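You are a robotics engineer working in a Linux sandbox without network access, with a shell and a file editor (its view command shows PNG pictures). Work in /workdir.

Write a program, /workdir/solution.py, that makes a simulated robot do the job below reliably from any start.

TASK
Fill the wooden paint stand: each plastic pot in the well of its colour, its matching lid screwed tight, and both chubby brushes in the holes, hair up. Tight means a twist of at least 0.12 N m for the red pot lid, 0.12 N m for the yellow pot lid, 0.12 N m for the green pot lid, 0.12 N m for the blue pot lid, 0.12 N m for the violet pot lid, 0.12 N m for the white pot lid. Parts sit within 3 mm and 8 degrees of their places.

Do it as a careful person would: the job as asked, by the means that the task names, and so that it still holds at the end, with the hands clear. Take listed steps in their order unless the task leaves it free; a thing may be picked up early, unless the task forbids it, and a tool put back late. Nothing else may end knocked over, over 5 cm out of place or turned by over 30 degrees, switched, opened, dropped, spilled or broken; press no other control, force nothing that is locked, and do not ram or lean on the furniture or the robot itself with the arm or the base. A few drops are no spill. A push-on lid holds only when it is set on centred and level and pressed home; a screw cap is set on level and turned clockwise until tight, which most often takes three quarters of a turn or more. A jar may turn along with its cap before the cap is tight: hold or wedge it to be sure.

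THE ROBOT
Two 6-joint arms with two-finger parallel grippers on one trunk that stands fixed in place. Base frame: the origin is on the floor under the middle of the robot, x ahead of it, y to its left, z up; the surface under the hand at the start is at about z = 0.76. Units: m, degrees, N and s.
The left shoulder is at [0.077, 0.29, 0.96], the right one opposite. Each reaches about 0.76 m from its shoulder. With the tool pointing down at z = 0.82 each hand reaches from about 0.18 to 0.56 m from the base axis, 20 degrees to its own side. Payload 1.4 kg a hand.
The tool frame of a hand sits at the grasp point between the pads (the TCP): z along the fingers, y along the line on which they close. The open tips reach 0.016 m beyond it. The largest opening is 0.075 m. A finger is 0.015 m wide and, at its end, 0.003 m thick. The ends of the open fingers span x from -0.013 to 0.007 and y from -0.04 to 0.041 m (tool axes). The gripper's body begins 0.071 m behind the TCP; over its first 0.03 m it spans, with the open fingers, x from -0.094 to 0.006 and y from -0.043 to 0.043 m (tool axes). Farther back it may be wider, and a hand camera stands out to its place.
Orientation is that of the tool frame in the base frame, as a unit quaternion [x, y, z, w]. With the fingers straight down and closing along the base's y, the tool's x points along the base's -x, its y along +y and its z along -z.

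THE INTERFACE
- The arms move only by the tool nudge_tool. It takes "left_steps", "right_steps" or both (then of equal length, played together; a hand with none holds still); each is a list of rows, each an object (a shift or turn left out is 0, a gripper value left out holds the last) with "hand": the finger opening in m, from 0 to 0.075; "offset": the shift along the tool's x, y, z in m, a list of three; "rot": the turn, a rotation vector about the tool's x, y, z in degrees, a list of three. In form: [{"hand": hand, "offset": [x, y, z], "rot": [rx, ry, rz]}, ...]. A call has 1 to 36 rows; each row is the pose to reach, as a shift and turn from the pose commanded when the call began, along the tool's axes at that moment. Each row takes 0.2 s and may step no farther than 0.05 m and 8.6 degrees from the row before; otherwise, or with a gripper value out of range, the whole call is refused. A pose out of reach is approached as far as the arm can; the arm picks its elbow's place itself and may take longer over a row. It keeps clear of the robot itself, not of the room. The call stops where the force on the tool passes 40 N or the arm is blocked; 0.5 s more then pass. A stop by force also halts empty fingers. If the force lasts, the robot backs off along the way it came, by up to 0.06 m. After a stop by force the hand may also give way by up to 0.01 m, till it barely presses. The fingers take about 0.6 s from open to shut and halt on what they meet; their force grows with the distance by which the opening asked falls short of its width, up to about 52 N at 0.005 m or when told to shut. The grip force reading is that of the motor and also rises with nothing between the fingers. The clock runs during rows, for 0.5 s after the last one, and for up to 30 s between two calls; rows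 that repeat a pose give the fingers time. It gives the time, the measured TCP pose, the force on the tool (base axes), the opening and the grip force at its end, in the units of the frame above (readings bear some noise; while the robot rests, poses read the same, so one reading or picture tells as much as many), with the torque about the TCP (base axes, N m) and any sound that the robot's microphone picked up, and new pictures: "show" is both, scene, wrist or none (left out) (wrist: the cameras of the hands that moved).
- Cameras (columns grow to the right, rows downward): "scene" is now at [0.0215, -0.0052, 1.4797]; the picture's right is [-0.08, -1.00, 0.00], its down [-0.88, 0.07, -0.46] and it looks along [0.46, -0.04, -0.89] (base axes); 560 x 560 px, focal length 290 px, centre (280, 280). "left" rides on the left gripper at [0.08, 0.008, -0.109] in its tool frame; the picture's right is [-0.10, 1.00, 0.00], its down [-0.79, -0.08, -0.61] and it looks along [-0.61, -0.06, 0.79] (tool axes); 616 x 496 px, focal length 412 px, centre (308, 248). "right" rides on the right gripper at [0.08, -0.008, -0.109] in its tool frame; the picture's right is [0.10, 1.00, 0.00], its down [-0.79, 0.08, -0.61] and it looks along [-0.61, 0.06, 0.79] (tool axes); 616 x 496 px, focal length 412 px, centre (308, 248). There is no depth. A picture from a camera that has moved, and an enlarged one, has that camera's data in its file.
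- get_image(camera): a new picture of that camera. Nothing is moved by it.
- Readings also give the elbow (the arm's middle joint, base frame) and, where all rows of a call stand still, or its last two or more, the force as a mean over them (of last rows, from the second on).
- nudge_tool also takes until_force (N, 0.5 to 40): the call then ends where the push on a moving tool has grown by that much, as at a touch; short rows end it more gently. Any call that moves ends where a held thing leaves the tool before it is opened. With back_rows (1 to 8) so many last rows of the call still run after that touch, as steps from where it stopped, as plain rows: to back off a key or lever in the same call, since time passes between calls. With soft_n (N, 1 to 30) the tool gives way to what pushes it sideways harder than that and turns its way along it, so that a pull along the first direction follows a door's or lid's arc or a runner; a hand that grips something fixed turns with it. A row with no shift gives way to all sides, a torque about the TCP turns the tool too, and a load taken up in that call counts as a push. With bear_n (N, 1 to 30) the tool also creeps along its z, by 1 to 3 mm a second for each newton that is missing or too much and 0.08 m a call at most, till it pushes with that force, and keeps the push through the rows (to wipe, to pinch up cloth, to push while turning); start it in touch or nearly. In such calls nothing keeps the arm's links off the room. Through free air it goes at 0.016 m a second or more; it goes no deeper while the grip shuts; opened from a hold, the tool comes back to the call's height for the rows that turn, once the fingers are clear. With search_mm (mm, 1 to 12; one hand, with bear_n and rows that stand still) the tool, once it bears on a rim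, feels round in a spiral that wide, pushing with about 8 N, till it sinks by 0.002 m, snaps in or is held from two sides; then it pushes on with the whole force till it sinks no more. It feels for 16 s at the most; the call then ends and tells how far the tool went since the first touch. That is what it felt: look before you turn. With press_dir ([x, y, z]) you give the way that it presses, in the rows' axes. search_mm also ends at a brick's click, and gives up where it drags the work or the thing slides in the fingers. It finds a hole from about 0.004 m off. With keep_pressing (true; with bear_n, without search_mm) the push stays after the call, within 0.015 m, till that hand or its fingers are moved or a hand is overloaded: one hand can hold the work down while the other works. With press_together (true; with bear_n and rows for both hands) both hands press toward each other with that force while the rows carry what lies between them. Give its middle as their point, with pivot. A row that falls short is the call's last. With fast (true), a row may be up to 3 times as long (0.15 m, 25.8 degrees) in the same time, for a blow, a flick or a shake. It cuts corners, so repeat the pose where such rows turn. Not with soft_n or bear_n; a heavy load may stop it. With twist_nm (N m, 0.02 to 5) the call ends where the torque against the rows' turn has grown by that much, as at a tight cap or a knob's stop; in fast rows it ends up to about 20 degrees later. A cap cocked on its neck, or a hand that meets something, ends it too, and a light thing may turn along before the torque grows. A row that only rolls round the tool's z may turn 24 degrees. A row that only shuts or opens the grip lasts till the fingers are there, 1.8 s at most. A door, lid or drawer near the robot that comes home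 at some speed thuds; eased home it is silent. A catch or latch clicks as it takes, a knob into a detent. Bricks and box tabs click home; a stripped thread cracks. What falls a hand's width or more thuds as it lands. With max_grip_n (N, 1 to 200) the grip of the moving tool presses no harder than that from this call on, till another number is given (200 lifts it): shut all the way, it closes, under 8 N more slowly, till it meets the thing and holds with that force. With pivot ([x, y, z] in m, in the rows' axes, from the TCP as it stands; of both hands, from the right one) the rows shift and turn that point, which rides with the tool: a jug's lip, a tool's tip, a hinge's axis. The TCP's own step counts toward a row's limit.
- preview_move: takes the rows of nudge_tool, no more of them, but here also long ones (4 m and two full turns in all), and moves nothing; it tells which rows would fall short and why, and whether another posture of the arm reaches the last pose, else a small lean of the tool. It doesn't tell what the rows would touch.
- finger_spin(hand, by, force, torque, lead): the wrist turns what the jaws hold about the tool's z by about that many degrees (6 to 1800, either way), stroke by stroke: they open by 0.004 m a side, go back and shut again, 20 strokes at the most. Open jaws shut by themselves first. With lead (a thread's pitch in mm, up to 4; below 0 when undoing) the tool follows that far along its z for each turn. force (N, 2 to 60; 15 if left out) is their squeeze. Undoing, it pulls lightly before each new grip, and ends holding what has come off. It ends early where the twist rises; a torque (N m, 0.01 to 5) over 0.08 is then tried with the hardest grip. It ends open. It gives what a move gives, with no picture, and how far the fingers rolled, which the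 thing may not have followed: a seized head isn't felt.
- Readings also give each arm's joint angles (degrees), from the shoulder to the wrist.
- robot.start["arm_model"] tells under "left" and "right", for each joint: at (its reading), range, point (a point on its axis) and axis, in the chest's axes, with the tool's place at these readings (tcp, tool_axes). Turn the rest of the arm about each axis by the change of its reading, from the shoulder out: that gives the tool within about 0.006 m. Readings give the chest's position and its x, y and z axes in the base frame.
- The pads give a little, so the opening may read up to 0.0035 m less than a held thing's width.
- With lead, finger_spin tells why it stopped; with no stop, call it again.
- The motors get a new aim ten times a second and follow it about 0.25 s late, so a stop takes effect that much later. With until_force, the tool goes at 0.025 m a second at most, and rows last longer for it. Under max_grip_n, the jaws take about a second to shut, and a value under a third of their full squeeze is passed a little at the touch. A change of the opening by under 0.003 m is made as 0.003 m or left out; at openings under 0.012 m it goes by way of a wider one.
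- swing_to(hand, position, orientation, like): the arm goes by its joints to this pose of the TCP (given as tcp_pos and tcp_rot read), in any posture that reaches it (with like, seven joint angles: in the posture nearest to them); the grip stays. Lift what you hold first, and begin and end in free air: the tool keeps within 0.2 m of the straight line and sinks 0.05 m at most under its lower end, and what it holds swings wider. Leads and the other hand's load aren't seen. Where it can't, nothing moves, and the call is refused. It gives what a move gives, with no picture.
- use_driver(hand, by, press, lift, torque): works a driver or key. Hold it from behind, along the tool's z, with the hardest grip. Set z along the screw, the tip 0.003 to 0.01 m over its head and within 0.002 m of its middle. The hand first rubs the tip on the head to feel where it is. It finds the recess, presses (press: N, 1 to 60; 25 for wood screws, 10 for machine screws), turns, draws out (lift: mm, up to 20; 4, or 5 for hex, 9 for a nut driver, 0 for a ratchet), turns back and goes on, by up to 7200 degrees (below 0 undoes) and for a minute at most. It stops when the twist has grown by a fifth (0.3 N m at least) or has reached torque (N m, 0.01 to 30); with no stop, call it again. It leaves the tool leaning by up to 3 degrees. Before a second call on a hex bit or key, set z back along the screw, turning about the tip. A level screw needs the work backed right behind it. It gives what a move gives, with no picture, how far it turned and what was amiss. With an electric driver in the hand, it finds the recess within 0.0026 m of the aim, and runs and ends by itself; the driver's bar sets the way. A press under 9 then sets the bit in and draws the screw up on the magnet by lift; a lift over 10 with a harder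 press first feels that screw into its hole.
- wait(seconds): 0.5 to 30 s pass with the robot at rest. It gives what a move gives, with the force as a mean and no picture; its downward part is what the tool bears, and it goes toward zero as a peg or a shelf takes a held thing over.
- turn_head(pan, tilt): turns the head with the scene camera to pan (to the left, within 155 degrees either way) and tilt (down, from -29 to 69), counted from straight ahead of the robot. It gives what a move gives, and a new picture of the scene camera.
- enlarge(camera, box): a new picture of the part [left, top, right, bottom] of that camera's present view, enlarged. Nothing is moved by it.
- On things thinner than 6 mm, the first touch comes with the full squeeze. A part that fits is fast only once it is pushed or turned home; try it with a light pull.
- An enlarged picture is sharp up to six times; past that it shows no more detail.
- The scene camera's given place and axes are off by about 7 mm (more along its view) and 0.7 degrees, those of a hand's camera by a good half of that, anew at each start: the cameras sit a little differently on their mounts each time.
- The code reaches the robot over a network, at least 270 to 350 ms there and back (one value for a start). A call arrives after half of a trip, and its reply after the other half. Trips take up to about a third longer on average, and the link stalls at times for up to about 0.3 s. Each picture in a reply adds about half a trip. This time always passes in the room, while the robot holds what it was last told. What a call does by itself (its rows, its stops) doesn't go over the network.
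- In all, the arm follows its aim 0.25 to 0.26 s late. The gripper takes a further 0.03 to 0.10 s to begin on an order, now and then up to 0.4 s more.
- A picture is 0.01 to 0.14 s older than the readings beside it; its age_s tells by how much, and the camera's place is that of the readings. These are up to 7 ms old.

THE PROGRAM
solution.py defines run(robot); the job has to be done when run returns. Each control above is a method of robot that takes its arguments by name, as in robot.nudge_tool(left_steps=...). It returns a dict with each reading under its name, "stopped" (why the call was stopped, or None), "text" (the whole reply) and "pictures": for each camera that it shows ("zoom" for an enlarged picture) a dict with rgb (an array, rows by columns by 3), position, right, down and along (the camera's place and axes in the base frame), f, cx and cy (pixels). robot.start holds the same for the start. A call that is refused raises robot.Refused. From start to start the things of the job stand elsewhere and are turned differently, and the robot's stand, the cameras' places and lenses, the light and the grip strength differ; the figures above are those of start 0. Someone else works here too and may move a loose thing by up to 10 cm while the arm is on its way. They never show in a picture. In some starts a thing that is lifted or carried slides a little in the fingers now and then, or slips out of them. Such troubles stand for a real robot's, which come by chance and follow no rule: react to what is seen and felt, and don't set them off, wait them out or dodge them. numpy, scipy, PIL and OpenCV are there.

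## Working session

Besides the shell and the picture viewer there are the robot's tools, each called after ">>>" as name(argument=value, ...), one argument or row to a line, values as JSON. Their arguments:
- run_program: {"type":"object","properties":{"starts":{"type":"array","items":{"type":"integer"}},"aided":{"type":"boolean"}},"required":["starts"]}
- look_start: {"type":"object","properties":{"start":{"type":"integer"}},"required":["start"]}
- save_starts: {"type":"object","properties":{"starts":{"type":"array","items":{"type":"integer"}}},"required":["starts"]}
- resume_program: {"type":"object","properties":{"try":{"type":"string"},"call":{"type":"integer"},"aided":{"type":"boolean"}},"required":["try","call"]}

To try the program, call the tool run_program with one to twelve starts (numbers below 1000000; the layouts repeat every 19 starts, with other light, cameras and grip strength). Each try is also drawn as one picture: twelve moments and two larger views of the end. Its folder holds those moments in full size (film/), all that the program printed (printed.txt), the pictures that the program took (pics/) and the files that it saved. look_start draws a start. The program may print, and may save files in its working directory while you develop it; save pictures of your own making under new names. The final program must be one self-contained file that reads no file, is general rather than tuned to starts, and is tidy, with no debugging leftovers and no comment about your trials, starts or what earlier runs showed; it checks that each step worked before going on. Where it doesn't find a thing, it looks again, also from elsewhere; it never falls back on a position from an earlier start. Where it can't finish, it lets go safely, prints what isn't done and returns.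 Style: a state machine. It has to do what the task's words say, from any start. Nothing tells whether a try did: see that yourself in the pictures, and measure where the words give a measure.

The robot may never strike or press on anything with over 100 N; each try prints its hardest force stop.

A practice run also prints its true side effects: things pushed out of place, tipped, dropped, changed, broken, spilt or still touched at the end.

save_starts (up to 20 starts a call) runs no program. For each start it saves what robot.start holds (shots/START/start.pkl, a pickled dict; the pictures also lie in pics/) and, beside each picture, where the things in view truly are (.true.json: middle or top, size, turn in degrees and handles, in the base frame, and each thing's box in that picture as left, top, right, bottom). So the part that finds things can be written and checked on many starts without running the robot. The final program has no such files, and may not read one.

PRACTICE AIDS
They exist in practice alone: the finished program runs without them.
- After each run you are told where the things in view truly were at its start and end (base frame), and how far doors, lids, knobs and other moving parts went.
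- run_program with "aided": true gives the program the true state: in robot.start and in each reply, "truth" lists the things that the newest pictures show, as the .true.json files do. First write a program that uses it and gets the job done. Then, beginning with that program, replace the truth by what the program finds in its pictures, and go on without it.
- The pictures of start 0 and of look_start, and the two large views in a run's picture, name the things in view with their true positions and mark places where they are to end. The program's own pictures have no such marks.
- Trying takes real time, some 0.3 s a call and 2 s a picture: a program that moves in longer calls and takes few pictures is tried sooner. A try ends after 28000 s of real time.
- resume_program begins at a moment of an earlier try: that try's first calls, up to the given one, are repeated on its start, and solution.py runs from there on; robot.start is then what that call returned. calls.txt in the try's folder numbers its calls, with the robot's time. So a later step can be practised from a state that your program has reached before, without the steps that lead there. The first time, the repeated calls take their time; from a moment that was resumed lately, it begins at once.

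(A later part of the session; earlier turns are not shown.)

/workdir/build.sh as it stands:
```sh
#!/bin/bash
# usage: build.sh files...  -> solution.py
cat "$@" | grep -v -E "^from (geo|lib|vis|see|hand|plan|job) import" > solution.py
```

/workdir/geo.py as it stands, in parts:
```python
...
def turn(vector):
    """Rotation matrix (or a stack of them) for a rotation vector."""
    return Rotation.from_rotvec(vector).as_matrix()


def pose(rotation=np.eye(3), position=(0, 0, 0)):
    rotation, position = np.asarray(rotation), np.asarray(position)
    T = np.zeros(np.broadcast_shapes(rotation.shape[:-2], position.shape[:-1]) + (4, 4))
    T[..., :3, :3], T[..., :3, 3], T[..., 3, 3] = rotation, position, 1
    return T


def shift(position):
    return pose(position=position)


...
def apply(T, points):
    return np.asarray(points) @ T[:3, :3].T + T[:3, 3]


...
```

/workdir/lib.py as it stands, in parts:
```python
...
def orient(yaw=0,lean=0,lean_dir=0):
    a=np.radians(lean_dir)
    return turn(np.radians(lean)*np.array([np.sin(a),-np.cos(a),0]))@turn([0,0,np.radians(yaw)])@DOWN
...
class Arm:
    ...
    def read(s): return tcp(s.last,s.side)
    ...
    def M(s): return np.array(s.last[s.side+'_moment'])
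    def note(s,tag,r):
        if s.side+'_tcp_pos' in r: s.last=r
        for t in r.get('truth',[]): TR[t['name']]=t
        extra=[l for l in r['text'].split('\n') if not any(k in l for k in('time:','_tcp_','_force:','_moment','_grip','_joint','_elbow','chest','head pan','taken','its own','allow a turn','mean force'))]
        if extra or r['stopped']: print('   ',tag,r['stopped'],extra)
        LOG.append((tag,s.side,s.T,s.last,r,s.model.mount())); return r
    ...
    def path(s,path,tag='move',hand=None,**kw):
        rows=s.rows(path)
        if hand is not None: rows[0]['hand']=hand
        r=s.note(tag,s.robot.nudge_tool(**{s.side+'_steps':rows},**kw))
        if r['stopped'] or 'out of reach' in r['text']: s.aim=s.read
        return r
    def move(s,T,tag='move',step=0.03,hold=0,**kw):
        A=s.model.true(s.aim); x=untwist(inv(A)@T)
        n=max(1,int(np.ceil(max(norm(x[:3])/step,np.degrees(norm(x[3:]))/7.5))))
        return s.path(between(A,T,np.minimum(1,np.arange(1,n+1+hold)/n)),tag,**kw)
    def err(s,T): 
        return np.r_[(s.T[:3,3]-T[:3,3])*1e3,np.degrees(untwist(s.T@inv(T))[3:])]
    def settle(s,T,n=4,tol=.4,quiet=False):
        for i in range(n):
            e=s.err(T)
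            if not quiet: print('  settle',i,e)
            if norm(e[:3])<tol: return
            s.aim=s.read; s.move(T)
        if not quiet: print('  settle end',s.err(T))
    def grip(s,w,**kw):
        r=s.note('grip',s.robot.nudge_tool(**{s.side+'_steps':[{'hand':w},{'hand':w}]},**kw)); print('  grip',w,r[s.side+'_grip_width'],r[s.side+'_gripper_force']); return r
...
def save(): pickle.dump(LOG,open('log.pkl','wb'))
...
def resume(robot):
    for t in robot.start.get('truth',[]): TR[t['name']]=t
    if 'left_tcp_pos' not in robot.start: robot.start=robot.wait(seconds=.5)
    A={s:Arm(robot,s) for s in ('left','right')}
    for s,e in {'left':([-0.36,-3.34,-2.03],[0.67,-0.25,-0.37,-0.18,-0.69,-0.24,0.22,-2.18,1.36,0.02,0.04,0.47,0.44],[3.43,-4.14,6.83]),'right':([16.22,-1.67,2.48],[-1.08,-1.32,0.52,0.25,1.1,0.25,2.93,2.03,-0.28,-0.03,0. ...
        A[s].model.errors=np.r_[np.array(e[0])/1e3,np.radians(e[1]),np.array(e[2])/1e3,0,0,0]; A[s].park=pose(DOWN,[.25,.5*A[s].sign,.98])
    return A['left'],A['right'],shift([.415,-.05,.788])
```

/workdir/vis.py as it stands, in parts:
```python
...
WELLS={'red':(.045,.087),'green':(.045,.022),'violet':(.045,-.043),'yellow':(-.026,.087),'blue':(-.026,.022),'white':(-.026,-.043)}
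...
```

>>> resume_program(
  try="006_start0",
  call=107,
  aided=true,
)

```text
start 0: the program ran to its end; ended at 267 s after 88 calls; force stops 0; side effects: lid blue is still touched; picture: runs/007_start0/film.png
truly, at the start (base frame, m): red paint pot middle [0.444, 0.357, 0.787], turned 78.0 degrees; yellow paint pot middle [0.299, 0.411, 0.778], turned -172.0 degrees; green paint pot middle [0.281, 0.196, 0.783], turned -61.0 degrees; blue paint pot middle [0.451, 0.202, 0.787], turned 30.0 degrees; violet paint pot middle [0.378, 0.202, 0.787], turned 129.0 degrees; white paint pot middle [0.381, 0.393, 0.783], turned 105.0 degrees; chubby paintbrush middle [0.386, 0.127, 0.784], turned -90.0 degrees; chubby paintbrush middle [0.383, -0.238, 0.784], turned -89.0 degrees; red pot lid middle [0.472, -0.318, 0.774], turned -3.0 degrees; yellow pot lid middle [0.413, -0.477, 0.774], turned -79.0 degrees; green pot lid middle [0.392, -0.396, 0.774], turned -107.0 degrees; blue pot lid middle [0.414, -0.3, 0.774], turned -133.0 degrees; violet pot lid middle [0.482, -0.417, 0.772], turned 2.0 degrees; white pot lid middle [0.295, -0.483, 0.771], turned 77.0 degrees; paint pot board middle [0.385, 0.24, 0.771], turned -90.0 degrees; paint stand middle [0.415, -0.05, 0.774], turned -90.0 degrees
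truly, at the end (base frame, m): red paint pot middle [0.444, 0.357, 0.787], turned 78.0 degrees; yellow paint pot middle [0.299, 0.411, 0.778], turned -172.0 degrees; green paint pot middle [0.281, 0.196, 0.783], turned -61.0 degrees; blue paint pot middle [0.39, -0.027, 0.794], turned 39.0 degrees; violet paint pot middle [0.378, 0.202, 0.787], turned 129.0 degrees; white paint pot middle [0.381, 0.393, 0.783], turned 105.0 degrees; chubby paintbrush middle [0.386, 0.127, 0.784], turned -90.0 degrees; chubby paintbrush middle [0.383, -0.238, 0.784], turned -89.0 degrees; blue pot lid middle [0.389, -0.028, 0.81], turned -145.0 degrees; white pot lid middle [0.295, -0.483, 0.771], turned 78.0 degrees; paint stand middle [0.415, -0.05, 0.774], turned -90.0 degrees; wide flat paintbrush middle [0.563, -0.169, 0.794], turned 64.0 degrees; mixing cup middle [0.582, -0.136, 0.775], turned -91.0 degrees; grass painting middle [0.611, -0.051, 0.76], its own corners [[0.537, 0.053, 0.76], [0.54, -0.158, 0.76], [0.688, -0.155, 0.76], [0.687, 0.055, 0.76]], 100% lying open; bottle cap middle [0.57, 0.15, 0.766], turned -90.0 degrees; paint pot board middle [0.385, 0.24, 0.771], turned -90.0 degrees
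truly, parts that move: spare paint drawer slides from 0 (shut) to 320 (open) mm: 0 at the start, 0 to 0 on the way, 0 at the end
id [0.388, -0.028, 0.812] 135.0 1 rel 270.0
depth 0.03
  grip 0.05 0.0497 0.0
open [  -1.46   -1.36   -4.99    0.42   -0.19 -139.01] [0.1 0.3 0.2] [-0.03 -0.01  0.03] 0.0497 pot [0.388, -0.028, 0.794] 45.0 0 lid [0.388, -0.028, 0.812] 135.0 0 rel 270.0
  grip 0 0.0356 51.7
shut [-0.31  0.23 -3.1  -0.05 -0.02  0.06] [0.1 0.1 0.4] [0.03 0.03 0.02] 0.0356 pot [0.39, -0.028, 0.795] 45.0 2 lid [0.39, -0.028, 0.813] 134.0 2 rel 271.0
press [-0.34  0.92 -5.2  -0.23 -0.49 -0.08] [-1.5  0.3  9.7] [0.03 0.05 0.01] 0.0356 pot [0.39, -0.028, 0.794] 45.0 2 lid [0.39, -0.027, 0.813] 134.0 2 rel 271.0
0 [  0.87   0.39  -5.9    0.31  -1.15 -34.77] [-2.6 -3.   6.3] [ 0.   -0.1   0.06] 0.0356 pot [0.39, -0.028, 0.794] 44.0 0 lid [0.39, -0.028, 0.812] 100.0 1 rel 304.0
1 [  1.94  -0.32  -5.4    0.79  -1.31 -69.39] [1.9 1.3 9. ] [-0.22  0.08  0.09] 0.0356 pot [0.39, -0.028, 0.794] 43.0 1 lid [0.39, -0.028, 0.812] 65.0 1 rel 338.0
2 [   1.89   -1.59   -5.59    0.96   -0.78 -104.7 ] [-1.5 -2.9  7.3] [-0.22 -0.02  0.11] 0.0356 pot [0.39, -0.028, 0.794] 42.0 1 lid [0.389, -0.028, 0.812] 30.0 1 rel 12.0
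3 [   0.61   -1.26   -5.24    0.92   -0.55 -139.47] [ 2.3 -0.7  9.3] [-0.26  0.13  0.1 ] 0.0356 pot [0.389, -0.028, 0.794] 42.0 2 lid [0.389, -0.028, 0.811] -5.0 2 rel 47.0
depth 0.05
  grip 0.05 0.0497 0.0
open [   0.28   -1.15   -3.15    0.53   -0.08 -139.74] [-0.9 -0.5  0.1] [-0.03 -0.01  0.  ] 0.0497 pot [0.389, -0.028, 0.794] 42.0 0 lid [0.389, -0.028, 0.811] -5.0 0 rel 47.0
  grip 0 0.0356 51.8
shut [-0.48 -0.4  -4.62 -0.24  0.11  0.22] [-0.4  0.1  0. ] [0.   0.01 0.02] 0.0356 pot [0.39, -0.027, 0.794] 41.0 1 lid [0.39, -0.027, 0.812] -6.0 1 rel 47.0
press [-0.81  0.41 -8.73 -0.77 -0.69 -0.06] [-1.4 -0.7 17.3] [0.05 0.22 0.03] 0.0356 pot [0.39, -0.027, 0.794] 41.0 1 lid [0.39, -0.027, 0.811] -6.0 1 rel 47.0
0 [ -0.67  -0.06  -8.57  -0.19  -1.66 -34.08] [ 1.   0.2 15.6] [-0.07  0.26  0.04] 0.0356 pot [0.39, -0.027, 0.794] 41.0 1 lid [0.389, -0.027, 0.811] -40.0 1 rel 81.0
1 [  0.14  -0.34  -8.99   0.36  -0.85 -68.89] [-1.3 -1.1 13.7] [-0.14  0.17  0.05] 0.0356 pot [0.39, -0.028, 0.794] 40.0 1 lid [0.39, -0.028, 0.81] -74.0 1 rel 114.0
2 [   0.46   -0.19   -8.51    0.74   -0.14 -104.03] [ 2.   0.6 15.4] [-0.32  0.15  0.1 ] 0.0356 pot [0.39, -0.028, 0.794] 40.0 1 lid [0.389, -0.028, 0.81] -110.0 1 rel 150.0
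3 [  -0.29    0.03   -8.81    0.42    0.89 -139.04] [ 0.  -3.1 15. ] [-0.34  0.13  0.08] 0.0356 pot [0.39, -0.027, 0.794] 39.0 1 lid [0.389, -0.028, 0.81] -145.0 1 rel 184.0
```

```bash
cd /workdir; head -40 $(ls -d runs/*_start0 | tail -1)/printed.txt
```

```text
6756
depth 0.014
  grip 0.05 0.0497 0.1
open [   0.13   -1.68   -3.96    0.04   -0.47 -139.12] [-0.7 -0.6 -0.1] [-0.02  0.03 -0.02] 0.0497 pot [0.388, -0.028, 0.794] 8.0 0 lid [0.388, -0.028, 0.813] -171.0 0 rel 179.0
  grip 0 0.036 51.7
shut [-0.42  0.4  -6.    0.29 -0.12  0.15] [ 1.2 -0.3 -0.3] [0.   0.01 0.01] 0.036 pot [0.39, -0.028, 0.795] 11.0 3 lid [0.39, -0.027, 0.814] -167.0 3 rel 178.0
press [ 0.07  0.78 -6.74  0.39 -0.18  0.15] [0.7 0.7 4.3] [-0.01  0.    0.05] 0.036 pot [0.39, -0.028, 0.795] 11.0 3 lid [0.391, -0.027, 0.814] -167.0 3 rel 178.0
0 [  0.2   -0.23  -6.93   0.16  -0.73 -34.21] [-0.7 -0.9  0.3] [0.   0.06 0.04] 0.036 pot [0.389, -0.027, 0.795] -23.0 2 lid [0.39, -0.027, 0.814] 159.0 2 rel 178.0
1 [  1.26  -0.4   -6.21   0.44  -0.75 -69.26] [3.5 1.2 1.7] [-0.09  0.    0.1 ] 0.036 pot [0.389, -0.027, 0.794] -58.0 2 lid [0.39, -0.028, 0.814] 124.0 2 rel 178.0
2 [   0.63   -0.72   -6.36   -0.05   -0.88 -104.35] [ 0.8 -0.7  2.2] [-0.06 -0.01  0.06] 0.036 pot [0.389, -0.027, 0.794] -81.0 2 lid [0.389, -0.028, 0.813] 89.0 2 rel 190.0
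3 [  -0.53   -0.78   -5.72    0.19   -0.57 -139.37] [2.6 1.2 2.4] [-0.11  0.    0.04] 0.036 pot [0.389, -0.028, 0.794] -99.0 2 lid [0.389, -0.028, 0.813] 53.0 2 rel 208.0
depth 0.014
  grip 0.05 0.0497 0.1
open [  -0.36   -0.34   -5.09    0.24   -0.25 -139.6 ] [1.2 0.1 0.2] [-0.04 -0.04 -0.04] 0.0497 pot [0.389, -0.027, 0.794] -100.0 0 lid [0.389, -0.027, 0.813] 53.0 0 rel 207.0
  grip 0 0.0356 52.1
shut [-1.22 -0.19 -5.67  0.26  0.04  0.05] [ 0.8  1.3 -0.5] [ 0.01  0.02 -0.05] 0.0356 pot [0.389, -0.028, 0.794] -100.0 0 lid [0.389, -0.028, 0.813] 53.0 0 rel 207.0
press [-1.57  0.55 -6.48  0.2  -0.06  0.15] [0.2 0.7 3.7] [-0.06  0.06 -0.04] 0.0356 pot [0.389, -0.028, 0.794] -100.0 0 lid [0.389, -0.028, 0.813] 53.0 0 rel 207.0
0 [ -0.75  -0.64  -6.72   0.46  -0.52 -34.63] [-2.1 -1.2  0.6] [-0.02 -0.01  0.03] 0.0356 pot [0.389, -0.029, 0.794] -134.0 1 lid [0.388, -0.029, 0.813] 19.0 1 rel 207.0
1 [  0.41  -0.78  -5.88   0.61  -0.28 -69.53] [3.8 2.7 2.3] [-0.05  0.05  0.08] 0.0356 pot [0.388, -0.028, 0.794] -169.0 0 lid [0.388, -0.028, 0.813] -16.0 0 rel 207.0
2 [   0.9    -1.05   -5.78    0.64   -0.06 -104.38] [2.1 0.8 3. ] [-0.05  0.03  0.08] 0.0356 pot [0.388, -0.028, 0.794] 166.0 0 lid [0.388, -0.028, 0.813] -51.0 0 rel 217.0
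3 [   0.21   -1.21   -5.95    0.18   -0.02 -139.38] [ 2.5 -0.2  3.6] [-0.01  0.01  0.02] 0.0356 pot [0.388, -0.028, 0.794] 164.0 0 lid [0.388, -0.027, 0.813] -86.0 0 rel 250.0
depth 0.014
  grip 0.05 0.0497 0.1
open [   0.31   -1.61   -6.01    0.11   -0.15 -139.6 ] [ 0.4  0.1 -1.1] [-0.05 -0.04  0.04] 0.0497 pot [0.388, -0.028, 0.794] 164.0 0 lid [0.388, -0.028, 0.812] -86.0 0 rel 250.0
  grip 0 0.0356 51.7
shut [-1.67 -0.68 -4.62 -0.03 -0.18  0.32] [ 0.1 -0.2  0.2] [-0.01  0.   -0.01] 0.0356 pot [0.389, -0.027, 0.795] 164.0 1 lid [0.389, -0.027, 0.813] -86.0 1 rel 250.0
press [-1.74 -0.26 -6.44 -0.   -0.34  0.32] [-1.  -2.1  3.6] [0.02 0.03 0.03] 0.0356 pot [0.389, -0.027, 0.794] 164.0 0 lid [0.389, -0.027, 0.813] -86.0 1 rel 250.0
0 [ -1.45  -1.73  -6.23  -0.17  -0.77 -33.79] [-0.8 -2.1  1.9] [0.   0.04 0.02] 0.0356 pot [0.388, -0.028, 0.794] 130.0 0 lid [0.388, -0.027, 0.813] -120.0 1 rel 250.0
1 [ -1.94   0.03  -5.4    0.16  -0.73 -68.89] [2.5 0.4 1.7] [0.04 0.02 0.07] 0.0356 pot [0.388, -0.027, 0.794] 95.0 0 lid [0.388, -0.027, 0.812] -155.0 0 rel 250.0
2 [  -1.11   -1.24   -5.49    0.33   -0.51 -103.91] [1.3 0.2 2.1] [-0.04  0.03  0.05] 0.0356 pot [0.388, -0.028, 0.794] 66.0 0 lid [0.388, -0.028, 0.812] 170.0 0 rel 256.0
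3 [  -1.33   -1.1    -5.33    0.37   -0.52 -138.75] [0.9 0.  2.7] [-0.05  0.03  0.02] 0.0356 pot [0.388, -0.028, 0.794] 45.0 0 lid [0.388, -0.028, 0.812] 135.0 1 rel 270.0
depth 0.03
  grip 0.05 0.0497 0.0
open [  -1.46   -1.36   -4.99    0.42   -0.19 -139.01] [0.1 0.3 0.2] [-0.03 -0.01  0.03] 0.0497 pot [0.388, -0.028, 0.794] 45.0 0 lid [0.388, -0.028, 0.812] 135.0 0 rel 270.0
  grip 0 0.0356 51.7
shut [-0.31  0.23 -3.1  -0.05 -0.02  0.06] [0.1 0.1 0.4] [0.03 0.03 0.02] 0.0356 pot [0.39, -0.028, 0.795] 45.0 2 lid [0.39, -0.028, 0.813] 134.0 2 rel 271.0
press [-0.34  0.92 -5.2  -0.23 -0.49 -0.08] [-1.5  0.3  9.7] [0.03 0.05 0.01] 0.0356 pot [0.39, -0.028, 0.794] 45.0 2 lid [0.39, -0.027, 0.813] 134.0 2 rel 271.0
0 [  0.87   0.39  -5.9    0.31  -1.15 -34.77] [-2.6 -3.   6.3] [ 0.   -0.1   0.06] 0.0356 pot [0.39, -0.028, 0.794] 44.0 0 lid [0.39, -0.028, 0.812] 100.0 1 rel 304.0
1 [  1.94  -0.32  -5.4    0.79  -1.31 -69.39] [1.9 1.3 9. ] [-0.22  0.08  0.09] 0.0356 pot [0.39, -0.028, 0.794] 43.0 1 lid [0.39, -0.028, 0.812] 65.0 1 rel 338.0
2 [   1.89   -1.59   -5.59    0.96   -0.78 -104.7 ] [-1.5 -2.9  7.3] [-0.22 -0.02  0.11] 0.0356 pot [0.39, -0.028, 0.794] 42.0 1 lid [0.389, -0.028, 0.812] 30.0 1 rel 12.0
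```

```bash
cd /workdir; cat > exp.py <<'EOF'
from lib import *
def run(robot):
  try:
    L,R,S=resume(robot)
    well=apply(S,[*WELLS['blue'],0])
    W=pose(orient(40+70),well+[0,0,-.015+.038+.019])
    R.aim=R.model.read(shift([0,0,-.05])@W@pose(turn(Z*np.radians(140))))
    def st(k):
        R.note('z',robot.enlarge(camera='right',box=[250,150,350,250])); a,b=TR['blue paint pot'],TR['blue pot lid']
        print(k,R.err(W),R.F,R.M,R.last['right_grip_width'],'pot',a['centre'],a['yaw'],a['tilt'],'lid',b['centre'],b['yaw'],b['tilt'],'rel',(a['yaw']-b['yaw'])%360)
    for depth in (.03,.05,.07,.09):
        print('depth',depth)
        R.move(shift([0,0,-.008])@W@pose(turn(Z*np.radians(140))))
        R.grip(.05); st('open')
        B=shift([0,0,-.008])@W
        R.path([B@pose(turn(Z*np.radians(a))) for a in range(133,-1,-7)]); R.settle(B,n=2,quiet=True); R.grip(0); st('shut')
        B=shift([0,0,-depth])@W; R.move(B,step=.01); st('press')
        for k in range(7):
            R.path([B@pose(turn(Z*np.radians(20*k+a))) for a in(7,14,20)]); st(k)
  finally: save()
EOF
./build.sh geo.py vis.py lib.py exp.py
```

```text
(no output)
```

>>> resume_program(
  try="007_start0",
  call=88,
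  aided=true,
)

```text
start 0: the program ran to its end; ended at 247 s after 96 calls; force stops 0; side effects: pot blue is still touched; picture: runs/008_start0/film.png
truly, at the start (base frame, m): red paint pot middle [0.444, 0.357, 0.787], turned 78.0 degrees; yellow paint pot middle [0.299, 0.411, 0.778], turned -172.0 degrees; green paint pot middle [0.281, 0.196, 0.783], turned -61.0 degrees; blue paint pot middle [0.451, 0.202, 0.787], turned 30.0 degrees; violet paint pot middle [0.378, 0.202, 0.787], turned 129.0 degrees; white paint pot middle [0.381, 0.393, 0.783], turned 105.0 degrees; chubby paintbrush middle [0.386, 0.127, 0.784], turned -90.0 degrees; chubby paintbrush middle [0.383, -0.238, 0.784], turned -89.0 degrees; red pot lid middle [0.472, -0.318, 0.774], turned -3.0 degrees; yellow pot lid middle [0.413, -0.477, 0.774], turned -79.0 degrees; green pot lid middle [0.392, -0.396, 0.774], turned -107.0 degrees; blue pot lid middle [0.414, -0.3, 0.774], turned -133.0 degrees; violet pot lid middle [0.482, -0.417, 0.772], turned 2.0 degrees; white pot lid middle [0.295, -0.483, 0.771], turned 77.0 degrees; paint pot board middle [0.385, 0.24, 0.771], turned -90.0 degrees; paint stand middle [0.415, -0.05, 0.774], turned -90.0 degrees
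truly, at the end (base frame, m): red paint pot middle [0.444, 0.357, 0.787], turned 78.0 degrees; yellow paint pot middle [0.299, 0.411, 0.778], turned -172.0 degrees; green paint pot middle [0.281, 0.196, 0.783], turned -61.0 degrees; blue paint pot middle [0.39, -0.027, 0.794], turned -164.0 degrees; violet paint pot middle [0.378, 0.202, 0.787], turned 129.0 degrees; white paint pot middle [0.381, 0.393, 0.783], turned 105.0 degrees; chubby paintbrush middle [0.386, 0.127, 0.784], turned -90.0 degrees; chubby paintbrush middle [0.383, -0.238, 0.784], turned -89.0 degrees; yellow pot lid middle [0.412, -0.477, 0.774], turned -79.0 degrees; blue pot lid middle [0.363, -0.078, 0.795], turned -23.0 degrees; white pot lid middle [0.295, -0.483, 0.771], turned 78.0 degrees; paint stand middle [0.415, -0.05, 0.774], turned -90.0 degrees; wide flat paintbrush middle [0.563, -0.169, 0.794], turned 64.0 degrees; mixing cup middle [0.582, -0.136, 0.775], turned -91.0 degrees; grass painting middle [0.611, -0.051, 0.76], its own corners [[0.537, 0.053, 0.76], [0.54, -0.158, 0.76], [0.688, -0.155, 0.76], [0.687, 0.055, 0.76]], 100% lying open; bottle cap middle [0.57, 0.15, 0.766], turned -90.0 degrees
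truly, parts that move: spare paint drawer slides from 0 (shut) to 320 (open) mm: 0 at the start, 0 to 0 on the way, 0 at the end
0 180 rel 78.0
3 [  1.07   0.9  -11.16   0.87  -1.27 -78.39] [-1.  -3.1 21.6] [-0.32  0.27  0.15] 0.0302 pot [0.39, -0.028, 0.794] 35.0 1 lid [0.363, -0.078, 0.795] -23.0 180 rel 58.0
4 [  2.49   0.26 -11.13   1.18  -0.39 -98.39] [-0.6 -2.7 21.9] [-0.49  0.04  0.08] 0.0302 pot [0.39, -0.028, 0.794] 15.0 1 lid [0.363, -0.078, 0.795] -23.0 180 rel 38.0
5 [   1.83    0.13  -10.69    1.18    0.47 -118.18] [-0.1 -3.1 23.5] [-0.54  0.01  0.08] 0.0302 pot [0.39, -0.028, 0.794] -5.0 1 lid [0.363, -0.078, 0.795] -23.0 180 rel 18.0
6 [   2.05   -1.03  -10.76    0.73    1.23 -138.1 ] [-0.1 -4.  26.5] [-0.68  0.2   0.18] 0.0302 pot [0.39, -0.028, 0.794] -24.0 1 lid [0.363, -0.078, 0.795] -23.0 180 rel 359.0
depth 0.09
  grip 0.05 0.0504 0.1
open [   1.98   -0.74   -7.41   -0.21    0.46 -139.76] [-0.1 -1.3  0.3] [0.01 0.   0.02] 0.0504 pot [0.389, -0.027, 0.794] -26.0 0 lid [0.363, -0.078, 0.795] -23.0 180 rel 357.0
  grip 0 0.0306 51.9
shut [-0.84 -0.11 -7.32 -0.17  0.21  0.31] [ 1.   0.  -0.2] [-0.03  0.01 -0.01] 0.0306 pot [0.389, -0.027, 0.794] -26.0 0 lid [0.363, -0.078, 0.795] -23.0 180 rel 357.0
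press [ -1.63   0.24 -14.86  -1.21  -1.53   0.29] [-5.7 -1.9 29.6] [-0.14  0.6   0.04] 0.0306 pot [0.389, -0.027, 0.794] -26.0 1 lid [0.363, -0.078, 0.795] -23.0 180 rel 357.0
0 [ -1.63  -0.46 -14.61  -1.83  -2.34 -17.84] [-3.6 -2.3 28. ] [-0.05  0.53  0.17] 0.0306 pot [0.389, -0.028, 0.794] -44.0 2 lid [0.363, -0.078, 0.795] -23.0 180 rel 339.0
1 [ -1.34  -0.48 -14.26  -1.1   -2.02 -37.74] [-2.6 -2.  27.5] [-0.11  0.48  0.11] 0.0306 pot [0.389, -0.028, 0.794] -64.0 2 lid [0.363, -0.078, 0.795] -23.0 180 rel 319.0
2 [ -0.85  -0.64 -14.23  -0.45  -1.49 -57.54] [-2.1 -2.2 26. ] [-0.19  0.39  0.09] 0.0306 pot [0.389, -0.029, 0.794] -83.0 2 lid [0.363, -0.078, 0.795] -23.0 180 rel 300.0
3 [ -1.1    0.13 -14.32  -0.02  -0.79 -77.71] [-0.8 -3.  27.4] [-0.26  0.33  0.11] 0.0306 pot [0.389, -0.029, 0.794] -104.0 1 lid [0.363, -0.078, 0.795] -23.0 180 rel 279.0
4 [  0.01   0.93 -14.32   0.54   0.06 -97.83] [-0.4 -2.7 28.5] [-0.49  0.13  0.17] 0.0306 pot [0.39, -0.028, 0.794] -124.0 1 lid [0.363, -0.078, 0.795] -23.0 180 rel 259.0
5 [   0.02    0.97  -14.34    0.83    0.71 -117.6 ] [-1.4 -3.6 30.7] [-0.67 -0.02  0.11] 0.0306 pot [0.39, -0.027, 0.794] -144.0 1 lid [0.363, -0.078, 0.795] -23.0 180 rel 239.0
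6 [   0.07    0.77  -14.63    0.4     1.27 -137.41] [-2.2 -5.4 31. ] [-0.65  0.15  0.27] 0.0306 pot [0.39, -0.027, 0.794] -164.0 1 lid [0.363, -0.078, 0.795] -23.0 180 rel 219.0
```

```bash
cd /workdir; cat $(ls -d runs/*_start0 | tail -1)/printed.txt | cut -c1-190; head -3 runs/007_start0/calls.txt; tail -1 runs/007_start0/calls.txt
```

```text
depth 0.03
  grip 0.05 0.0497 0.0
open [-3.82 -6.17 30.23 -0.47  0.02  0.07] [ 0.3  1.  -1. ] [ 0.01 -0.01 -0.01] 0.0497 pot [0.389, -0.028, 0.794] 30.0 0 lid [0.362, -0.079, 0.795] -23.0 180 rel 53.0
    move None ['right hand out of reach, approached as far as the arm can: row 9 (row 9: joint 6 at its end (1 is at the shoulder); short by 0.002 m and 9.0 degrees)']
  grip 0 0.0302 51.8
shut [-0.27 -0.5  -7.88 -0.17  0.18 -0.35] [-1.2  0.1  0.5] [-0.03  0.    0.  ] 0.0302 pot [0.39, -0.028, 0.794] 31.0 1 lid [0.363, -0.079, 0.795] -23.0 180 rel 54.0
press [ 0.35 -0.33 -9.36 -0.24  0.08 -0.51] [-1.   0.1  9.4] [0.08 0.   0.03] 0.0302 pot [0.39, -0.027, 0.794] 31.0 1 lid [0.363, -0.079, 0.795] -23.0 180 rel 54.0
0 [ -0.6   -0.11 -10.09  -0.46  -0.63 -19.95] [-3.1 -2.8  8.1] [0.09 0.03 0.05] 0.0302 pot [0.389, -0.027, 0.794] 12.0 1 lid [0.363, -0.079, 0.795] -23.0 180 rel 35.0
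1 [ -0.09  -0.24  -9.91   0.17  -0.64 -39.72] [-0.6 -0.7  8. ] [-0.02  0.03  0.04] 0.0302 pot [0.389, -0.027, 0.794] -8.0 0 lid [0.363, -0.079, 0.795] -23.0 180 rel 15.0
2 [  0.41  -0.28  -9.92   0.04  -0.7  -59.99] [-1.8 -2.6  7.2] [-0.02 -0.02  0.06] 0.0302 pot [0.389, -0.027, 0.794] -28.0 0 lid [0.363, -0.079, 0.795] -23.0 180 rel 355.0
3 [  0.65   0.17  -9.62   0.16  -0.63 -79.6 ] [-1.9 -1.1  7.4] [-0.08  0.05  0.06] 0.0302 pot [0.39, -0.027, 0.794] -48.0 0 lid [0.363, -0.079, 0.795] -23.0 180 rel 335.0
4 [  1.5   -0.77  -9.22   0.62  -0.65 -99.77] [1.2 0.  9.4] [-0.16  0.11  0.07] 0.0302 pot [0.39, -0.028, 0.794] -68.0 1 lid [0.363, -0.079, 0.795] -23.0 180 rel 315.0
5 [   0.68   -0.78   -9.34    0.58   -0.3  -119.3 ] [-1.4 -2.8  8.4] [-0.16  0.04  0.09] 0.0302 pot [0.39, -0.028, 0.794] -88.0 1 lid [0.363, -0.079, 0.795] -23.0 180 rel 295.0
6 [   0.64   -0.84   -9.1     0.63   -0.15 -139.27] [ 0.4 -0.9  9.4] [-0.22  0.09  0.06] 0.0302 pot [0.39, -0.028, 0.794] -107.0 1 lid [0.363, -0.079, 0.795] -23.0 180 rel 276.0
depth 0.05
  grip 0.05 0.05 0.1
open [   0.12   -1.64   -7.39   -0.07   -0.2  -140.07] [-0.6 -1.   0.7] [ 0.02 -0.04  0.01] 0.05 pot [0.389, -0.028, 0.794] -108.0 0 lid [0.363, -0.079, 0.795] -23.0 180 rel 275.0
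  grip 0 0.0302 51.9
shut [-0.3  -0.13 -4.7  -0.05 -0.    0.47] [-0.6  0.1 -0.2] [-0.01  0.03 -0.01] 0.0302 pot [0.39, -0.028, 0.796] -108.0 1 lid [0.363, -0.079, 0.795] -23.0 180 rel 275.0
press [ -0.14  -0.27 -10.42  -0.53  -1.11   0.36] [-1.3 -0.7 15.6] [0.06 0.2  0.01] 0.0302 pot [0.39, -0.027, 0.794] -107.0 1 lid [0.363, -0.079, 0.795] -23.0 180 rel 276.0
0 [ -0.24  -0.88 -10.68  -0.65  -1.46 -18.95] [-2.3 -2.2 13.6] [0.03 0.14 0.04] 0.0302 pot [0.39, -0.028, 0.794] -126.0 1 lid [0.363, -0.079, 0.795] -23.0 180 rel 257.0
1 [ -0.37  -1.7  -10.63  -0.37  -1.38 -38.6 ] [-3.5 -3.1 13. ] [-0.08  0.21  0.07] 0.0302 pot [0.389, -0.029, 0.794] -146.0 1 lid [0.363, -0.079, 0.795] -23.0 180 rel 237.0
2 [ -0.21  -1.79 -10.36   0.05  -1.4  -58.17] [-1.4 -1.8 14. ] [-0.08  0.21  0.08] 0.0302 pot [0.389, -0.029, 0.794] -166.0 1 lid [0.363, -0.079, 0.795] -23.0 180 rel 217.0
3 [ -0.77   0.14 -10.12   0.29  -1.02 -78.17] [-2.6 -1.9 12.3] [-0.19  0.13  0.06] 0.0302 pot [0.39, -0.028, 0.794] 174.0 1 lid [0.363, -0.079, 0.795] -23.0 180 rel 197.0
4 [  0.39  -0.17 -10.06   0.51  -0.72 -98.26] [ 0.6 -0.7 13.2] [-0.26  0.12  0.05] 0.0302 pot [0.39, -0.028, 0.794] 154.0 0 lid [0.363, -0.079, 0.795] -23.0 180 rel 177.0
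5 [   0.21    0.07   -9.96    0.69   -0.04 -118.04] [-1.5 -3.8 15.3] [-0.3   0.08  0.16] 0.0302 pot [0.39, -0.028, 0.794] 134.0 1 lid [0.363, -0.079, 0.795] -23.0 180 rel 157.0
6 [   0.15   -0.17   -9.65    0.83    0.24 -138.19] [-0.2 -2.6 15.6] [-0.37  0.17  0.07] 0.0302 pot [0.39, -0.028, 0.794] 114.0 1 lid [0.363, -0.079, 0.795] -23.0 180 rel 137.0
depth 0.07
  grip 0.05 0.0504 0.1
open [   0.7     1.12   -3.05    0.8     0.08 -139.13] [ 0.8 -0.4 -0.4] [-0.02  0.02  0.02] 0.0504 pot [0.389, -0.027, 0.794] 113.0 0 lid [0.363, -0.079, 0.795] -23.0 180 rel 136.0
  grip 0 0.0302 52.7
shut [-0.71  0.01 -6.14  0.18  0.11  0.14] [-0.8  0.2  1.2] [0.01 0.04 0.02] 0.0302 pot [0.389, -0.028, 0.794] 114.0 1 lid [0.363, -0.079, 0.795] -23.0 180 rel 137.0
press [ -1.37   1.15 -11.63  -0.56  -0.99  -0.06] [-3.6 -0.5 23.9] [-0.04  0.32  0.04] 0.0302 pot [0.39, -0.028, 0.794] 114.0 1 lid [0.363, -0.079, 0.795] -23.0 180 rel 137.0
0 [ -0.61   1.07 -11.61  -1.11  -1.73 -18.61] [-2.9 -1.1 22.3] [-0.12  0.35  0.08] 0.0302 pot [0.39, -0.028, 0.794] 95.0 1 lid [0.363, -0.079, 0.795] -23.0 180 rel 118.0
1 [  0.17   0.51 -11.34  -0.2   -1.95 -38.43] [-2.   0.3 23. ] [-0.25  0.41  0.09] 0.0302 pot [0.39, -0.028, 0.794] 75.0 1 lid [0.363, -0.079, 0.795] -23.0 180 rel 98.0
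2 [  1.1    0.19 -10.93   0.18  -1.66 -58.57] [-0.3 -0.5 23.2] [-0.28  0.37  0.17] 0.0302 pot [0.39, -0.029, 0.794] 55.0 1 lid [0.363, -0.079, 0.795] -23.0 180 rel 78.0
3 [  1.07   0.9  -11.16   0.87  -1.27 -78.39] [-1.  -3.1 21.6] [-0.32  0.27  0.15] 0.0302 pot [0.39, -0.028, 0.794] 35.0 1 lid [0.363, -0.078, 0.795] -23.0 180 rel 58.0
4 [  2.49   0.26 -11.13   1.18  -0.39 -98.39] [-0.6 -2.7 21.9] [-0.49  0.04  0.08] 0.0302 pot [0.39, -0.028, 0.794] 15.0 1 lid [0.363, -0.078, 0.795] -23.0 180 rel 38.0
5 [   1.83    0.13  -10.69    1.18    0.47 -118.18] [-0.1 -3.1 23.5] [-0.54  0.01  0.08] 0.0302 pot [0.39, -0.028, 0.794] -5.0 1 lid [0.363, -0.078, 0.795] -23.0 180 rel 18.0
6 [   2.05   -1.03  -10.76    0.73    1.23 -138.1 ] [-0.1 -4.  26.5] [-0.68  0.2   0.18] 0.0302 pot [0.39, -0.028, 0.794] -24.0 1 lid [0.363, -0.078, 0.795] -23.0 180 rel 359.0
depth 0.09
  grip 0.05 0.0504 0.1
open [   1.98   -0.74   -7.41   -0.21    0.46 -139.76] [-0.1 -1.3  0.3] [0.01 0.   0.02] 0.0504 pot [0.389, -0.027, 0.794] -26.0 0 lid [0.363, -0.078, 0.795] -23.0 180 rel 357.0
  grip 0 0.0306 51.9
shut [-0.84 -0.11 -7.32 -0.17  0.21  0.31] [ 1.   0.  -0.2] [-0.03  0.01 -0.01] 0.0306 pot [0.389, -0.027, 0.794] -26.0 0 lid [0.363, -0.078, 0.795] -23.0 180 rel 357.0
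press [ -1.63   0.24 -14.86  -1.21  -1.53   0.29] [-5.7 -1.9 29.6] [-0.14  0.6   0.04] 0.0306 pot [0.389, -0.027, 0.794] -26.0 1 lid [0.363, -0.078, 0.795] -23.0 180 rel 357.0
0 [ -1.63  -0.46 -14.61  -1.83  -2.34 -17.84] [-3.6 -2.3 28. ] [-0.05  0.53  0.17] 0.0306 pot [0.389, -0.028, 0.794] -44.0 2 lid [0.363, -0.078, 0.795] -23.0 180 rel 339.0
1 [ -1.34  -0.48 -14.26  -1.1   -2.02 -37.74] [-2.6 -2.  27.5] [-0.11  0.48  0.11] 0.0306 pot [0.389, -0.028, 0.794] -64.0 2 lid [0.363, -0.078, 0.795] -23.0 180 rel 319.0
2 [ -0.85  -0.64 -14.23  -0.45  -1.49 -57.54] [-2.1 -2.2 26. ] [-0.19  0.39  0.09] 0.0306 pot [0.389, -0.029, 0.794] -83.0 2 lid [0.363, -0.078, 0.795] -23.0 180 rel 300.0
3 [ -1.1    0.13 -14.32  -0.02  -0.79 -77.71] [-0.8 -3.  27.4] [-0.26  0.33  0.11] 0.0306 pot [0.389, -0.029, 0.794] -104.0 1 lid [0.363, -0.078, 0.795] -23.0 180 rel 279.0
4 [  0.01   0.93 -14.32   0.54   0.06 -97.83] [-0.4 -2.7 28.5] [-0.49  0.13  0.17] 0.0306 pot [0.39, -0.028, 0.794] -124.0 1 lid [0.363, -0.078, 0.795] -23.0 180 rel 259.0
5 [   0.02    0.97  -14.34    0.83    0.71 -117.6 ] [-1.4 -3.6 30.7] [-0.67 -0.02  0.11] 0.0306 pot [0.39, -0.027, 0.794] -144.0 1 lid [0.363, -0.078, 0.795] -23.0 180 rel 239.0
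6 [   0.07    0.77  -14.63    0.4     1.27 -137.41] [-2.2 -5.4 31. ] [-0.65  0.15  0.27] 0.0306 pot [0.39, -0.027, 0.794] -164.0 1 lid [0.363, -0.078, 0.795] -23.0 180 rel 219.0
1 1.8 s swing_to
2 3.6 s swing_to
3 5.0 s turn_head
195 266.9 s get_image
```

>>> resume_program(
  try="007_start0",
  call=195,
  aided=true,
)

```text
start 0: the program ran to its end; ended at 385 s after 96 calls; force stops 0; side effects: lid blue is still touched; picture: runs/009_start0/film.png
truly, at the start (base frame, m): red paint pot middle [0.444, 0.357, 0.787], turned 78.0 degrees; yellow paint pot middle [0.299, 0.411, 0.778], turned -172.0 degrees; green paint pot middle [0.281, 0.196, 0.783], turned -61.0 degrees; blue paint pot middle [0.451, 0.202, 0.787], turned 30.0 degrees; violet paint pot middle [0.378, 0.202, 0.787], turned 129.0 degrees; white paint pot middle [0.381, 0.393, 0.783], turned 105.0 degrees; chubby paintbrush middle [0.386, 0.127, 0.784], turned -90.0 degrees; chubby paintbrush middle [0.383, -0.238, 0.784], turned -89.0 degrees; red pot lid middle [0.472, -0.318, 0.774], turned -3.0 degrees; yellow pot lid middle [0.413, -0.477, 0.774], turned -79.0 degrees; green pot lid middle [0.392, -0.396, 0.774], turned -107.0 degrees; blue pot lid middle [0.414, -0.3, 0.774], turned -133.0 degrees; violet pot lid middle [0.482, -0.417, 0.772], turned 2.0 degrees; white pot lid middle [0.295, -0.483, 0.771], turned 77.0 degrees; paint pot board middle [0.385, 0.24, 0.771], turned -90.0 degrees; paint stand middle [0.415, -0.05, 0.774], turned -90.0 degrees
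truly, at the end (base frame, m): red paint pot middle [0.444, 0.357, 0.787], turned 78.0 degrees; yellow paint pot middle [0.299, 0.411, 0.778], turned -172.0 degrees; green paint pot middle [0.281, 0.196, 0.783], turned -61.0 degrees; blue paint pot middle [0.39, -0.027, 0.794], turned -10.0 degrees; violet paint pot middle [0.378, 0.202, 0.787], turned 129.0 degrees; white paint pot middle [0.381, 0.393, 0.783], turned 105.0 degrees; chubby paintbrush middle [0.386, 0.127, 0.784], turned -90.0 degrees; chubby paintbrush middle [0.383, -0.238, 0.784], turned -89.0 degrees; yellow pot lid middle [0.412, -0.477, 0.774], turned -79.0 degrees; blue pot lid middle [0.39, -0.027, 0.808], turned 19.0 degrees; white pot lid middle [0.295, -0.483, 0.771], turned 78.0 degrees; paint stand middle [0.416, -0.05, 0.774], turned -90.0 degrees; wide flat paintbrush middle [0.563, -0.169, 0.794], turned 64.0 degrees; mixing cup middle [0.582, -0.136, 0.775], turned -91.0 degrees; grass painting middle [0.611, -0.051, 0.76], its own corners [[0.537, 0.053, 0.76], [0.54, -0.158, 0.76], [0.688, -0.155, 0.76], [0.687, 0.055, 0.76]], 100% lying open; bottle cap middle [0.57, 0.15, 0.766], turned -90.0 degrees
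, 0.794] -162.0 1 lid [0.389, -0.028, 0.809] -122.0 1 rel 320.0
3 [  1.7   -0.51  -9.06   0.57  -0.58 -78.41] [-2.8 -3.  21.4] [-0.18  0.14  0.15] 0.0356 pot [0.39, -0.028, 0.794] 178.0 0 lid [0.39, -0.028, 0.809] -142.0 1 rel 320.0
4 [  1.22   1.32  -9.02   0.82   0.02 -98.06] [-3.2 -3.5 22.5] [-0.36  0.12  0.13] 0.0356 pot [0.39, -0.027, 0.794] 158.0 0 lid [0.39, -0.028, 0.809] -162.0 1 rel 320.0
5 [   0.97    0.75   -9.04    0.81    0.4  -118.06] [-0.6 -2.8 22. ] [-0.43  0.1   0.13] 0.0356 pot [0.39, -0.027, 0.794] 138.0 1 lid [0.39, -0.027, 0.809] 178.0 1 rel 320.0
6 [   1.01    0.23   -9.26    0.67    0.89 -137.62] [-2.  -6.6 24.9] [-0.52  0.14  0.27] 0.0356 pot [0.39, -0.027, 0.794] 122.0 1 lid [0.39, -0.027, 0.809] 158.0 1 rel 324.0
depth 0.09
  grip 0.05 0.0497 0.0
open [   1.63    0.16   -2.42    0.46    0.69 -139.29] [-0.1 -0.4  0.7] [0.01 0.02 0.03] 0.0497 pot [0.389, -0.027, 0.794] 121.0 0 lid [0.389, -0.027, 0.809] 158.0 0 rel 323.0
  grip 0 0.0356 52.1
shut [-0.4   0.09 -6.64  0.13 -0.16 -0.1 ] [ 0.4  0.7 -0.2] [-0.03  0.03  0.01] 0.0356 pot [0.39, -0.027, 0.794] 121.0 0 lid [0.39, -0.027, 0.809] 157.0 0 rel 324.0
press [ -1.29   0.43 -14.76  -0.87  -1.65  -0.29] [-5.4 -1.4 31. ] [-0.18  0.65  0.04] 0.0356 pot [0.39, -0.027, 0.794] 121.0 2 lid [0.389, -0.026, 0.809] 157.0 2 rel 324.0
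0 [ -1.11  -0.13 -13.8   -1.5   -2.3  -18.42] [-4.2 -1.6 28.4] [-0.07  0.49  0.12] 0.0356 pot [0.39, -0.028, 0.794] 103.0 2 lid [0.389, -0.027, 0.809] 139.0 3 rel 324.0
1 [ -1.21  -0.26 -13.66  -0.78  -1.99 -38.48] [-2.9 -2.2 28.1] [0.   0.41 0.09] 0.0356 pot [0.389, -0.028, 0.794] 83.0 2 lid [0.389, -0.028, 0.809] 119.0 2 rel 324.0
2 [ -0.79  -0.64 -13.96   0.3   -1.3  -58.54] [-0.8 -2.  30. ] [-0.14  0.44  0.13] 0.0356 pot [0.389, -0.028, 0.794] 63.0 1 lid [0.389, -0.028, 0.809] 99.0 1 rel 324.0
3 [ -1.7    1.23 -13.8    0.69  -0.23 -78.42] [-0.7 -2.  28.5] [-0.27  0.21  0.18] 0.0356 pot [0.389, -0.028, 0.794] 43.0 0 lid [0.389, -0.028, 0.809] 79.0 0 rel 324.0
4 [ -0.44   1.73 -13.71   1.05   0.33 -98.07] [-0.8 -3.8 28.5] [-0.46  0.12  0.19] 0.0356 pot [0.39, -0.027, 0.794] 23.0 0 lid [0.39, -0.027, 0.809] 59.0 1 rel 324.0
5 [   0.01    1.49  -13.59    0.91    0.82 -117.6 ] [-1.6 -3.1 29.9] [-0.57  0.02  0.13] 0.0356 pot [0.39, -0.027, 0.794] 8.0 1 lid [0.39, -0.027, 0.809] 40.0 1 rel 328.0
6 [  -0.35    0.92  -14.39    0.22    1.76 -137.89] [-0.6 -4.3 31. ] [-0.71  0.13  0.22] 0.0356 pot [0.39, -0.027, 0.794] -10.0 1 lid [0.39, -0.027, 0.808] 19.0 1 rel 331.0
```

```bash
cd /workdir; cat $(ls -d runs/*_start0 | tail -1)/printed.txt | cut -c1-190 | head -24
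```

```text
depth 0.03
  grip 0.05 0.0497 0.1
open [   0.01   -0.32   -4.76    0.53   -0.09 -139.6 ] [1.2 0.5 0.5] [0.01 0.01 0.  ] 0.0497 pot [0.389, -0.027, 0.794] 38.0 0 lid [0.389, -0.027, 0.81] -146.0 0 rel 184.0
  grip 0 0.0356 52.0
shut [-1.54  0.8  -7.98  0.13 -0.15  0.47] [0.5 0.2 0.6] [-0.01  0.04 -0.02] 0.0356 pot [0.389, -0.027, 0.794] 38.0 0 lid [0.389, -0.027, 0.81] -146.0 0 rel 184.0
press [-1.32  0.71 -9.73  0.21 -0.64  0.32] [1.8 1.4 8.9] [-0.06  0.19  0.  ] 0.0356 pot [0.389, -0.027, 0.794] 38.0 1 lid [0.389, -0.027, 0.81] -146.0 1 rel 184.0
0 [ -1.08   0.61  -9.94  -0.23  -1.04 -18.73] [-0.8 -2.4  6.6] [-0.04  0.13  0.03] 0.0356 pot [0.389, -0.027, 0.794] 38.0 1 lid [0.389, -0.027, 0.81] -165.0 1 rel 203.0
1 [  0.07   0.72 -10.     0.05  -0.97 -38.79] [-2.6 -3.6  6.4] [-0.03  0.07  0.03] 0.0356 pot [0.389, -0.027, 0.794] 37.0 1 lid [0.389, -0.027, 0.81] 175.0 1 rel 222.0
2 [  0.31   0.74  -9.59   0.57  -0.9  -58.81] [-0.1 -0.2  5.8] [-0.07  0.11  0.04] 0.0356 pot [0.389, -0.027, 0.794] 36.0 1 lid [0.389, -0.027, 0.81] 155.0 1 rel 241.0
3 [  0.74   0.99  -9.57   0.77  -0.74 -78.3 ] [-0.3 -0.1  8.1] [-0.07  0.12  0.01] 0.0356 pot [0.389, -0.027, 0.794] 36.0 1 lid [0.389, -0.027, 0.81] 135.0 1 rel 261.0
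4 [  0.26   1.02  -9.92   0.84  -0.49 -98.62] [-1.7 -2.5  7.1] [-0.02  0.09  0.07] 0.0356 pot [0.389, -0.027, 0.794] 35.0 1 lid [0.389, -0.027, 0.809] 115.0 1 rel 280.0
5 [   0.91    0.69   -9.87    0.64   -0.17 -118.62] [2.5 0.  7.4] [-0.03  0.07  0.05] 0.0356 pot [0.389, -0.027, 0.794] 35.0 1 lid [0.389, -0.027, 0.809] 95.0 1 rel 300.0
6 [  -0.04   -0.38   -9.9     0.56    0.07 -138.55] [ 0.  -3.8  6.3] [-0.03  0.03  0.1 ] 0.0356 pot [0.389, -0.027, 0.794] 23.0 0 lid [0.389, -0.027, 0.809] 75.0 0 rel 308.0
depth 0.05
  grip 0.05 0.0504 0.0
open [  -0.55   -0.51   -7.98    0.2    -0.04 -139.49] [ 0.8 -0.5  0.1] [ 0.03 -0.04  0.01] 0.0504 pot [0.389, -0.028, 0.794] 22.0 0 lid [0.389, -0.028, 0.809] 75.0 0 rel 307.0
  grip 0 0.036 52.5
shut [-0.1   0.49 -6.37  0.16 -0.32 -0.1 ] [-0.3 -0.4  0.4] [-0.01  0.03  0.  ] 0.036 pot [0.39, -0.028, 0.795] 22.0 1 lid [0.39, -0.027, 0.81] 74.0 1 rel 308.0
press [ -0.82   0.66 -11.2   -0.35  -1.28  -0.31] [-2.8 -0.8 16.1] [0.03 0.18 0.02] 0.036 pot [0.39, -0.027, 0.794] 22.0 1 lid [0.39, -0.027, 0.809] 74.0 1 rel 308.0
0 [ -0.21   0.85 -11.18  -0.51  -1.87 -19.1 ] [-3.2 -2.9 13.8] [0.01 0.18 0.03] 0.036 pot [0.39, -0.028, 0.794] 7.0 1 lid [0.39, -0.028, 0.809] 56.0 1 rel 311.0
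1 [  0.7    0.35 -10.7    0.04  -1.83 -39.01] [-0.1  0.8 14.2] [-0.1   0.2   0.06] 0.036 pot [0.39, -0.028, 0.794] -13.0 1 lid [0.39, -0.028, 0.809] 36.0 1 rel 311.0
2 [  1.04  -0.43 -10.63   0.55  -1.77 -58.78] [-2.3 -2.5 13.7] [-0.16  0.25  0.16] 0.036 pot [0.39, -0.029, 0.794] -32.0 1 lid [0.389, -0.029, 0.809] 16.0 1 rel 312.0
3 [  1.61  -0.43 -10.45   0.94  -1.16 -78.65] [ 1.3  1.  14.4] [-0.26  0.19  0.05] 0.0356 pot [0.39, -0.029, 0.794] -52.0 1 lid [0.389, -0.029, 0.809] -4.0 1 rel 312.0
4 [  1.51  -0.18 -10.02   1.19  -0.89 -98.72] [ 1.4 -1.5 15.9] [-0.29  0.18  0.07] 0.0356 pot [0.39, -0.028, 0.794] -72.0 1 lid [0.389, -0.029, 0.809] -24.0 1 rel 312.0
```

```bash
cd /workdir; tail -1 runs/009_start0/calls.txt; cat > exp.py <<'EOF'
from lib import *
def run(robot):
  try:
    L,R,S=resume(robot)
    well=apply(S,[*WELLS['blue'],0])
    W=pose(orient(40+70),well+[0,0,-.015+.038+.019])
    R.aim=R.model.read(shift([0,0,-.09])@W@pose(turn(Z*np.radians(140))))
    def j7(a):
        T=a.read; return (a.M+np.cross(T[:3,0]*.044,a.F))@T[:3,2]
    def st(k):
        R.note('z',robot.enlarge(camera='right',box=[250,150,350,250])); a,b=TR['blue paint pot'],TR['blue pot lid']
        print(k,R.err(W),R.F,'Mz %.2f j7 %.2f'%(R.M@R.read[:3,2],j7(R)),'pot',a['centre'],a['yaw'],a['tilt'],'lid',b['centre'],b['yaw'],b['tilt'],'rel',(a['yaw']-b['yaw'])%360)
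    R.move(shift([0,0,-.008])@W@pose(turn(Z*np.radians(140))))
    R.grip(.05); B=shift([0,0,-.008])@W
    R.path([B@pose(turn(Z*np.radians(a))) for a in range(133,-1,-7)]); R.settle(B,n=2,quiet=True); R.grip(0); st('shut')
    R.move(shift([0,0,.03])@W); st('up')
    W=pose(orient(40+70),[.28,-.05,.76+.038+.019-.002])
    R.move(shift([0,0,.04])@W); R.move(shift([0,0,-.004])@W,step=.01); R.settle(shift([0,0,-.004])@W,n=2,quiet=True); st('down')
    for depth in (.03,.05,.07):
        print('depth',depth)
        B=shift([0,0,-depth])@W; R.move(B,step=.01); st('press')
        for k in range(7):
            R.path([B@pose(turn(Z*np.radians(15*k+a))) for a in(5,10,15)]); st(k)
        R.move(shift([0,0,-.008])@W@pose(turn(Z*np.radians(105))))
        R.grip(.05); st('open')
        B=shift([0,0,-.008])@W
        R.path([B@pose(turn(Z*np.radians(a))) for a in range(98,-1,-7)]); R.settle(B,n=2,quiet=True); R.grip(0); st('shut')
  finally: save()
EOF
./build.sh geo.py vis.py lib.py exp.py
```

```text
291 384.4 s enlarge
```

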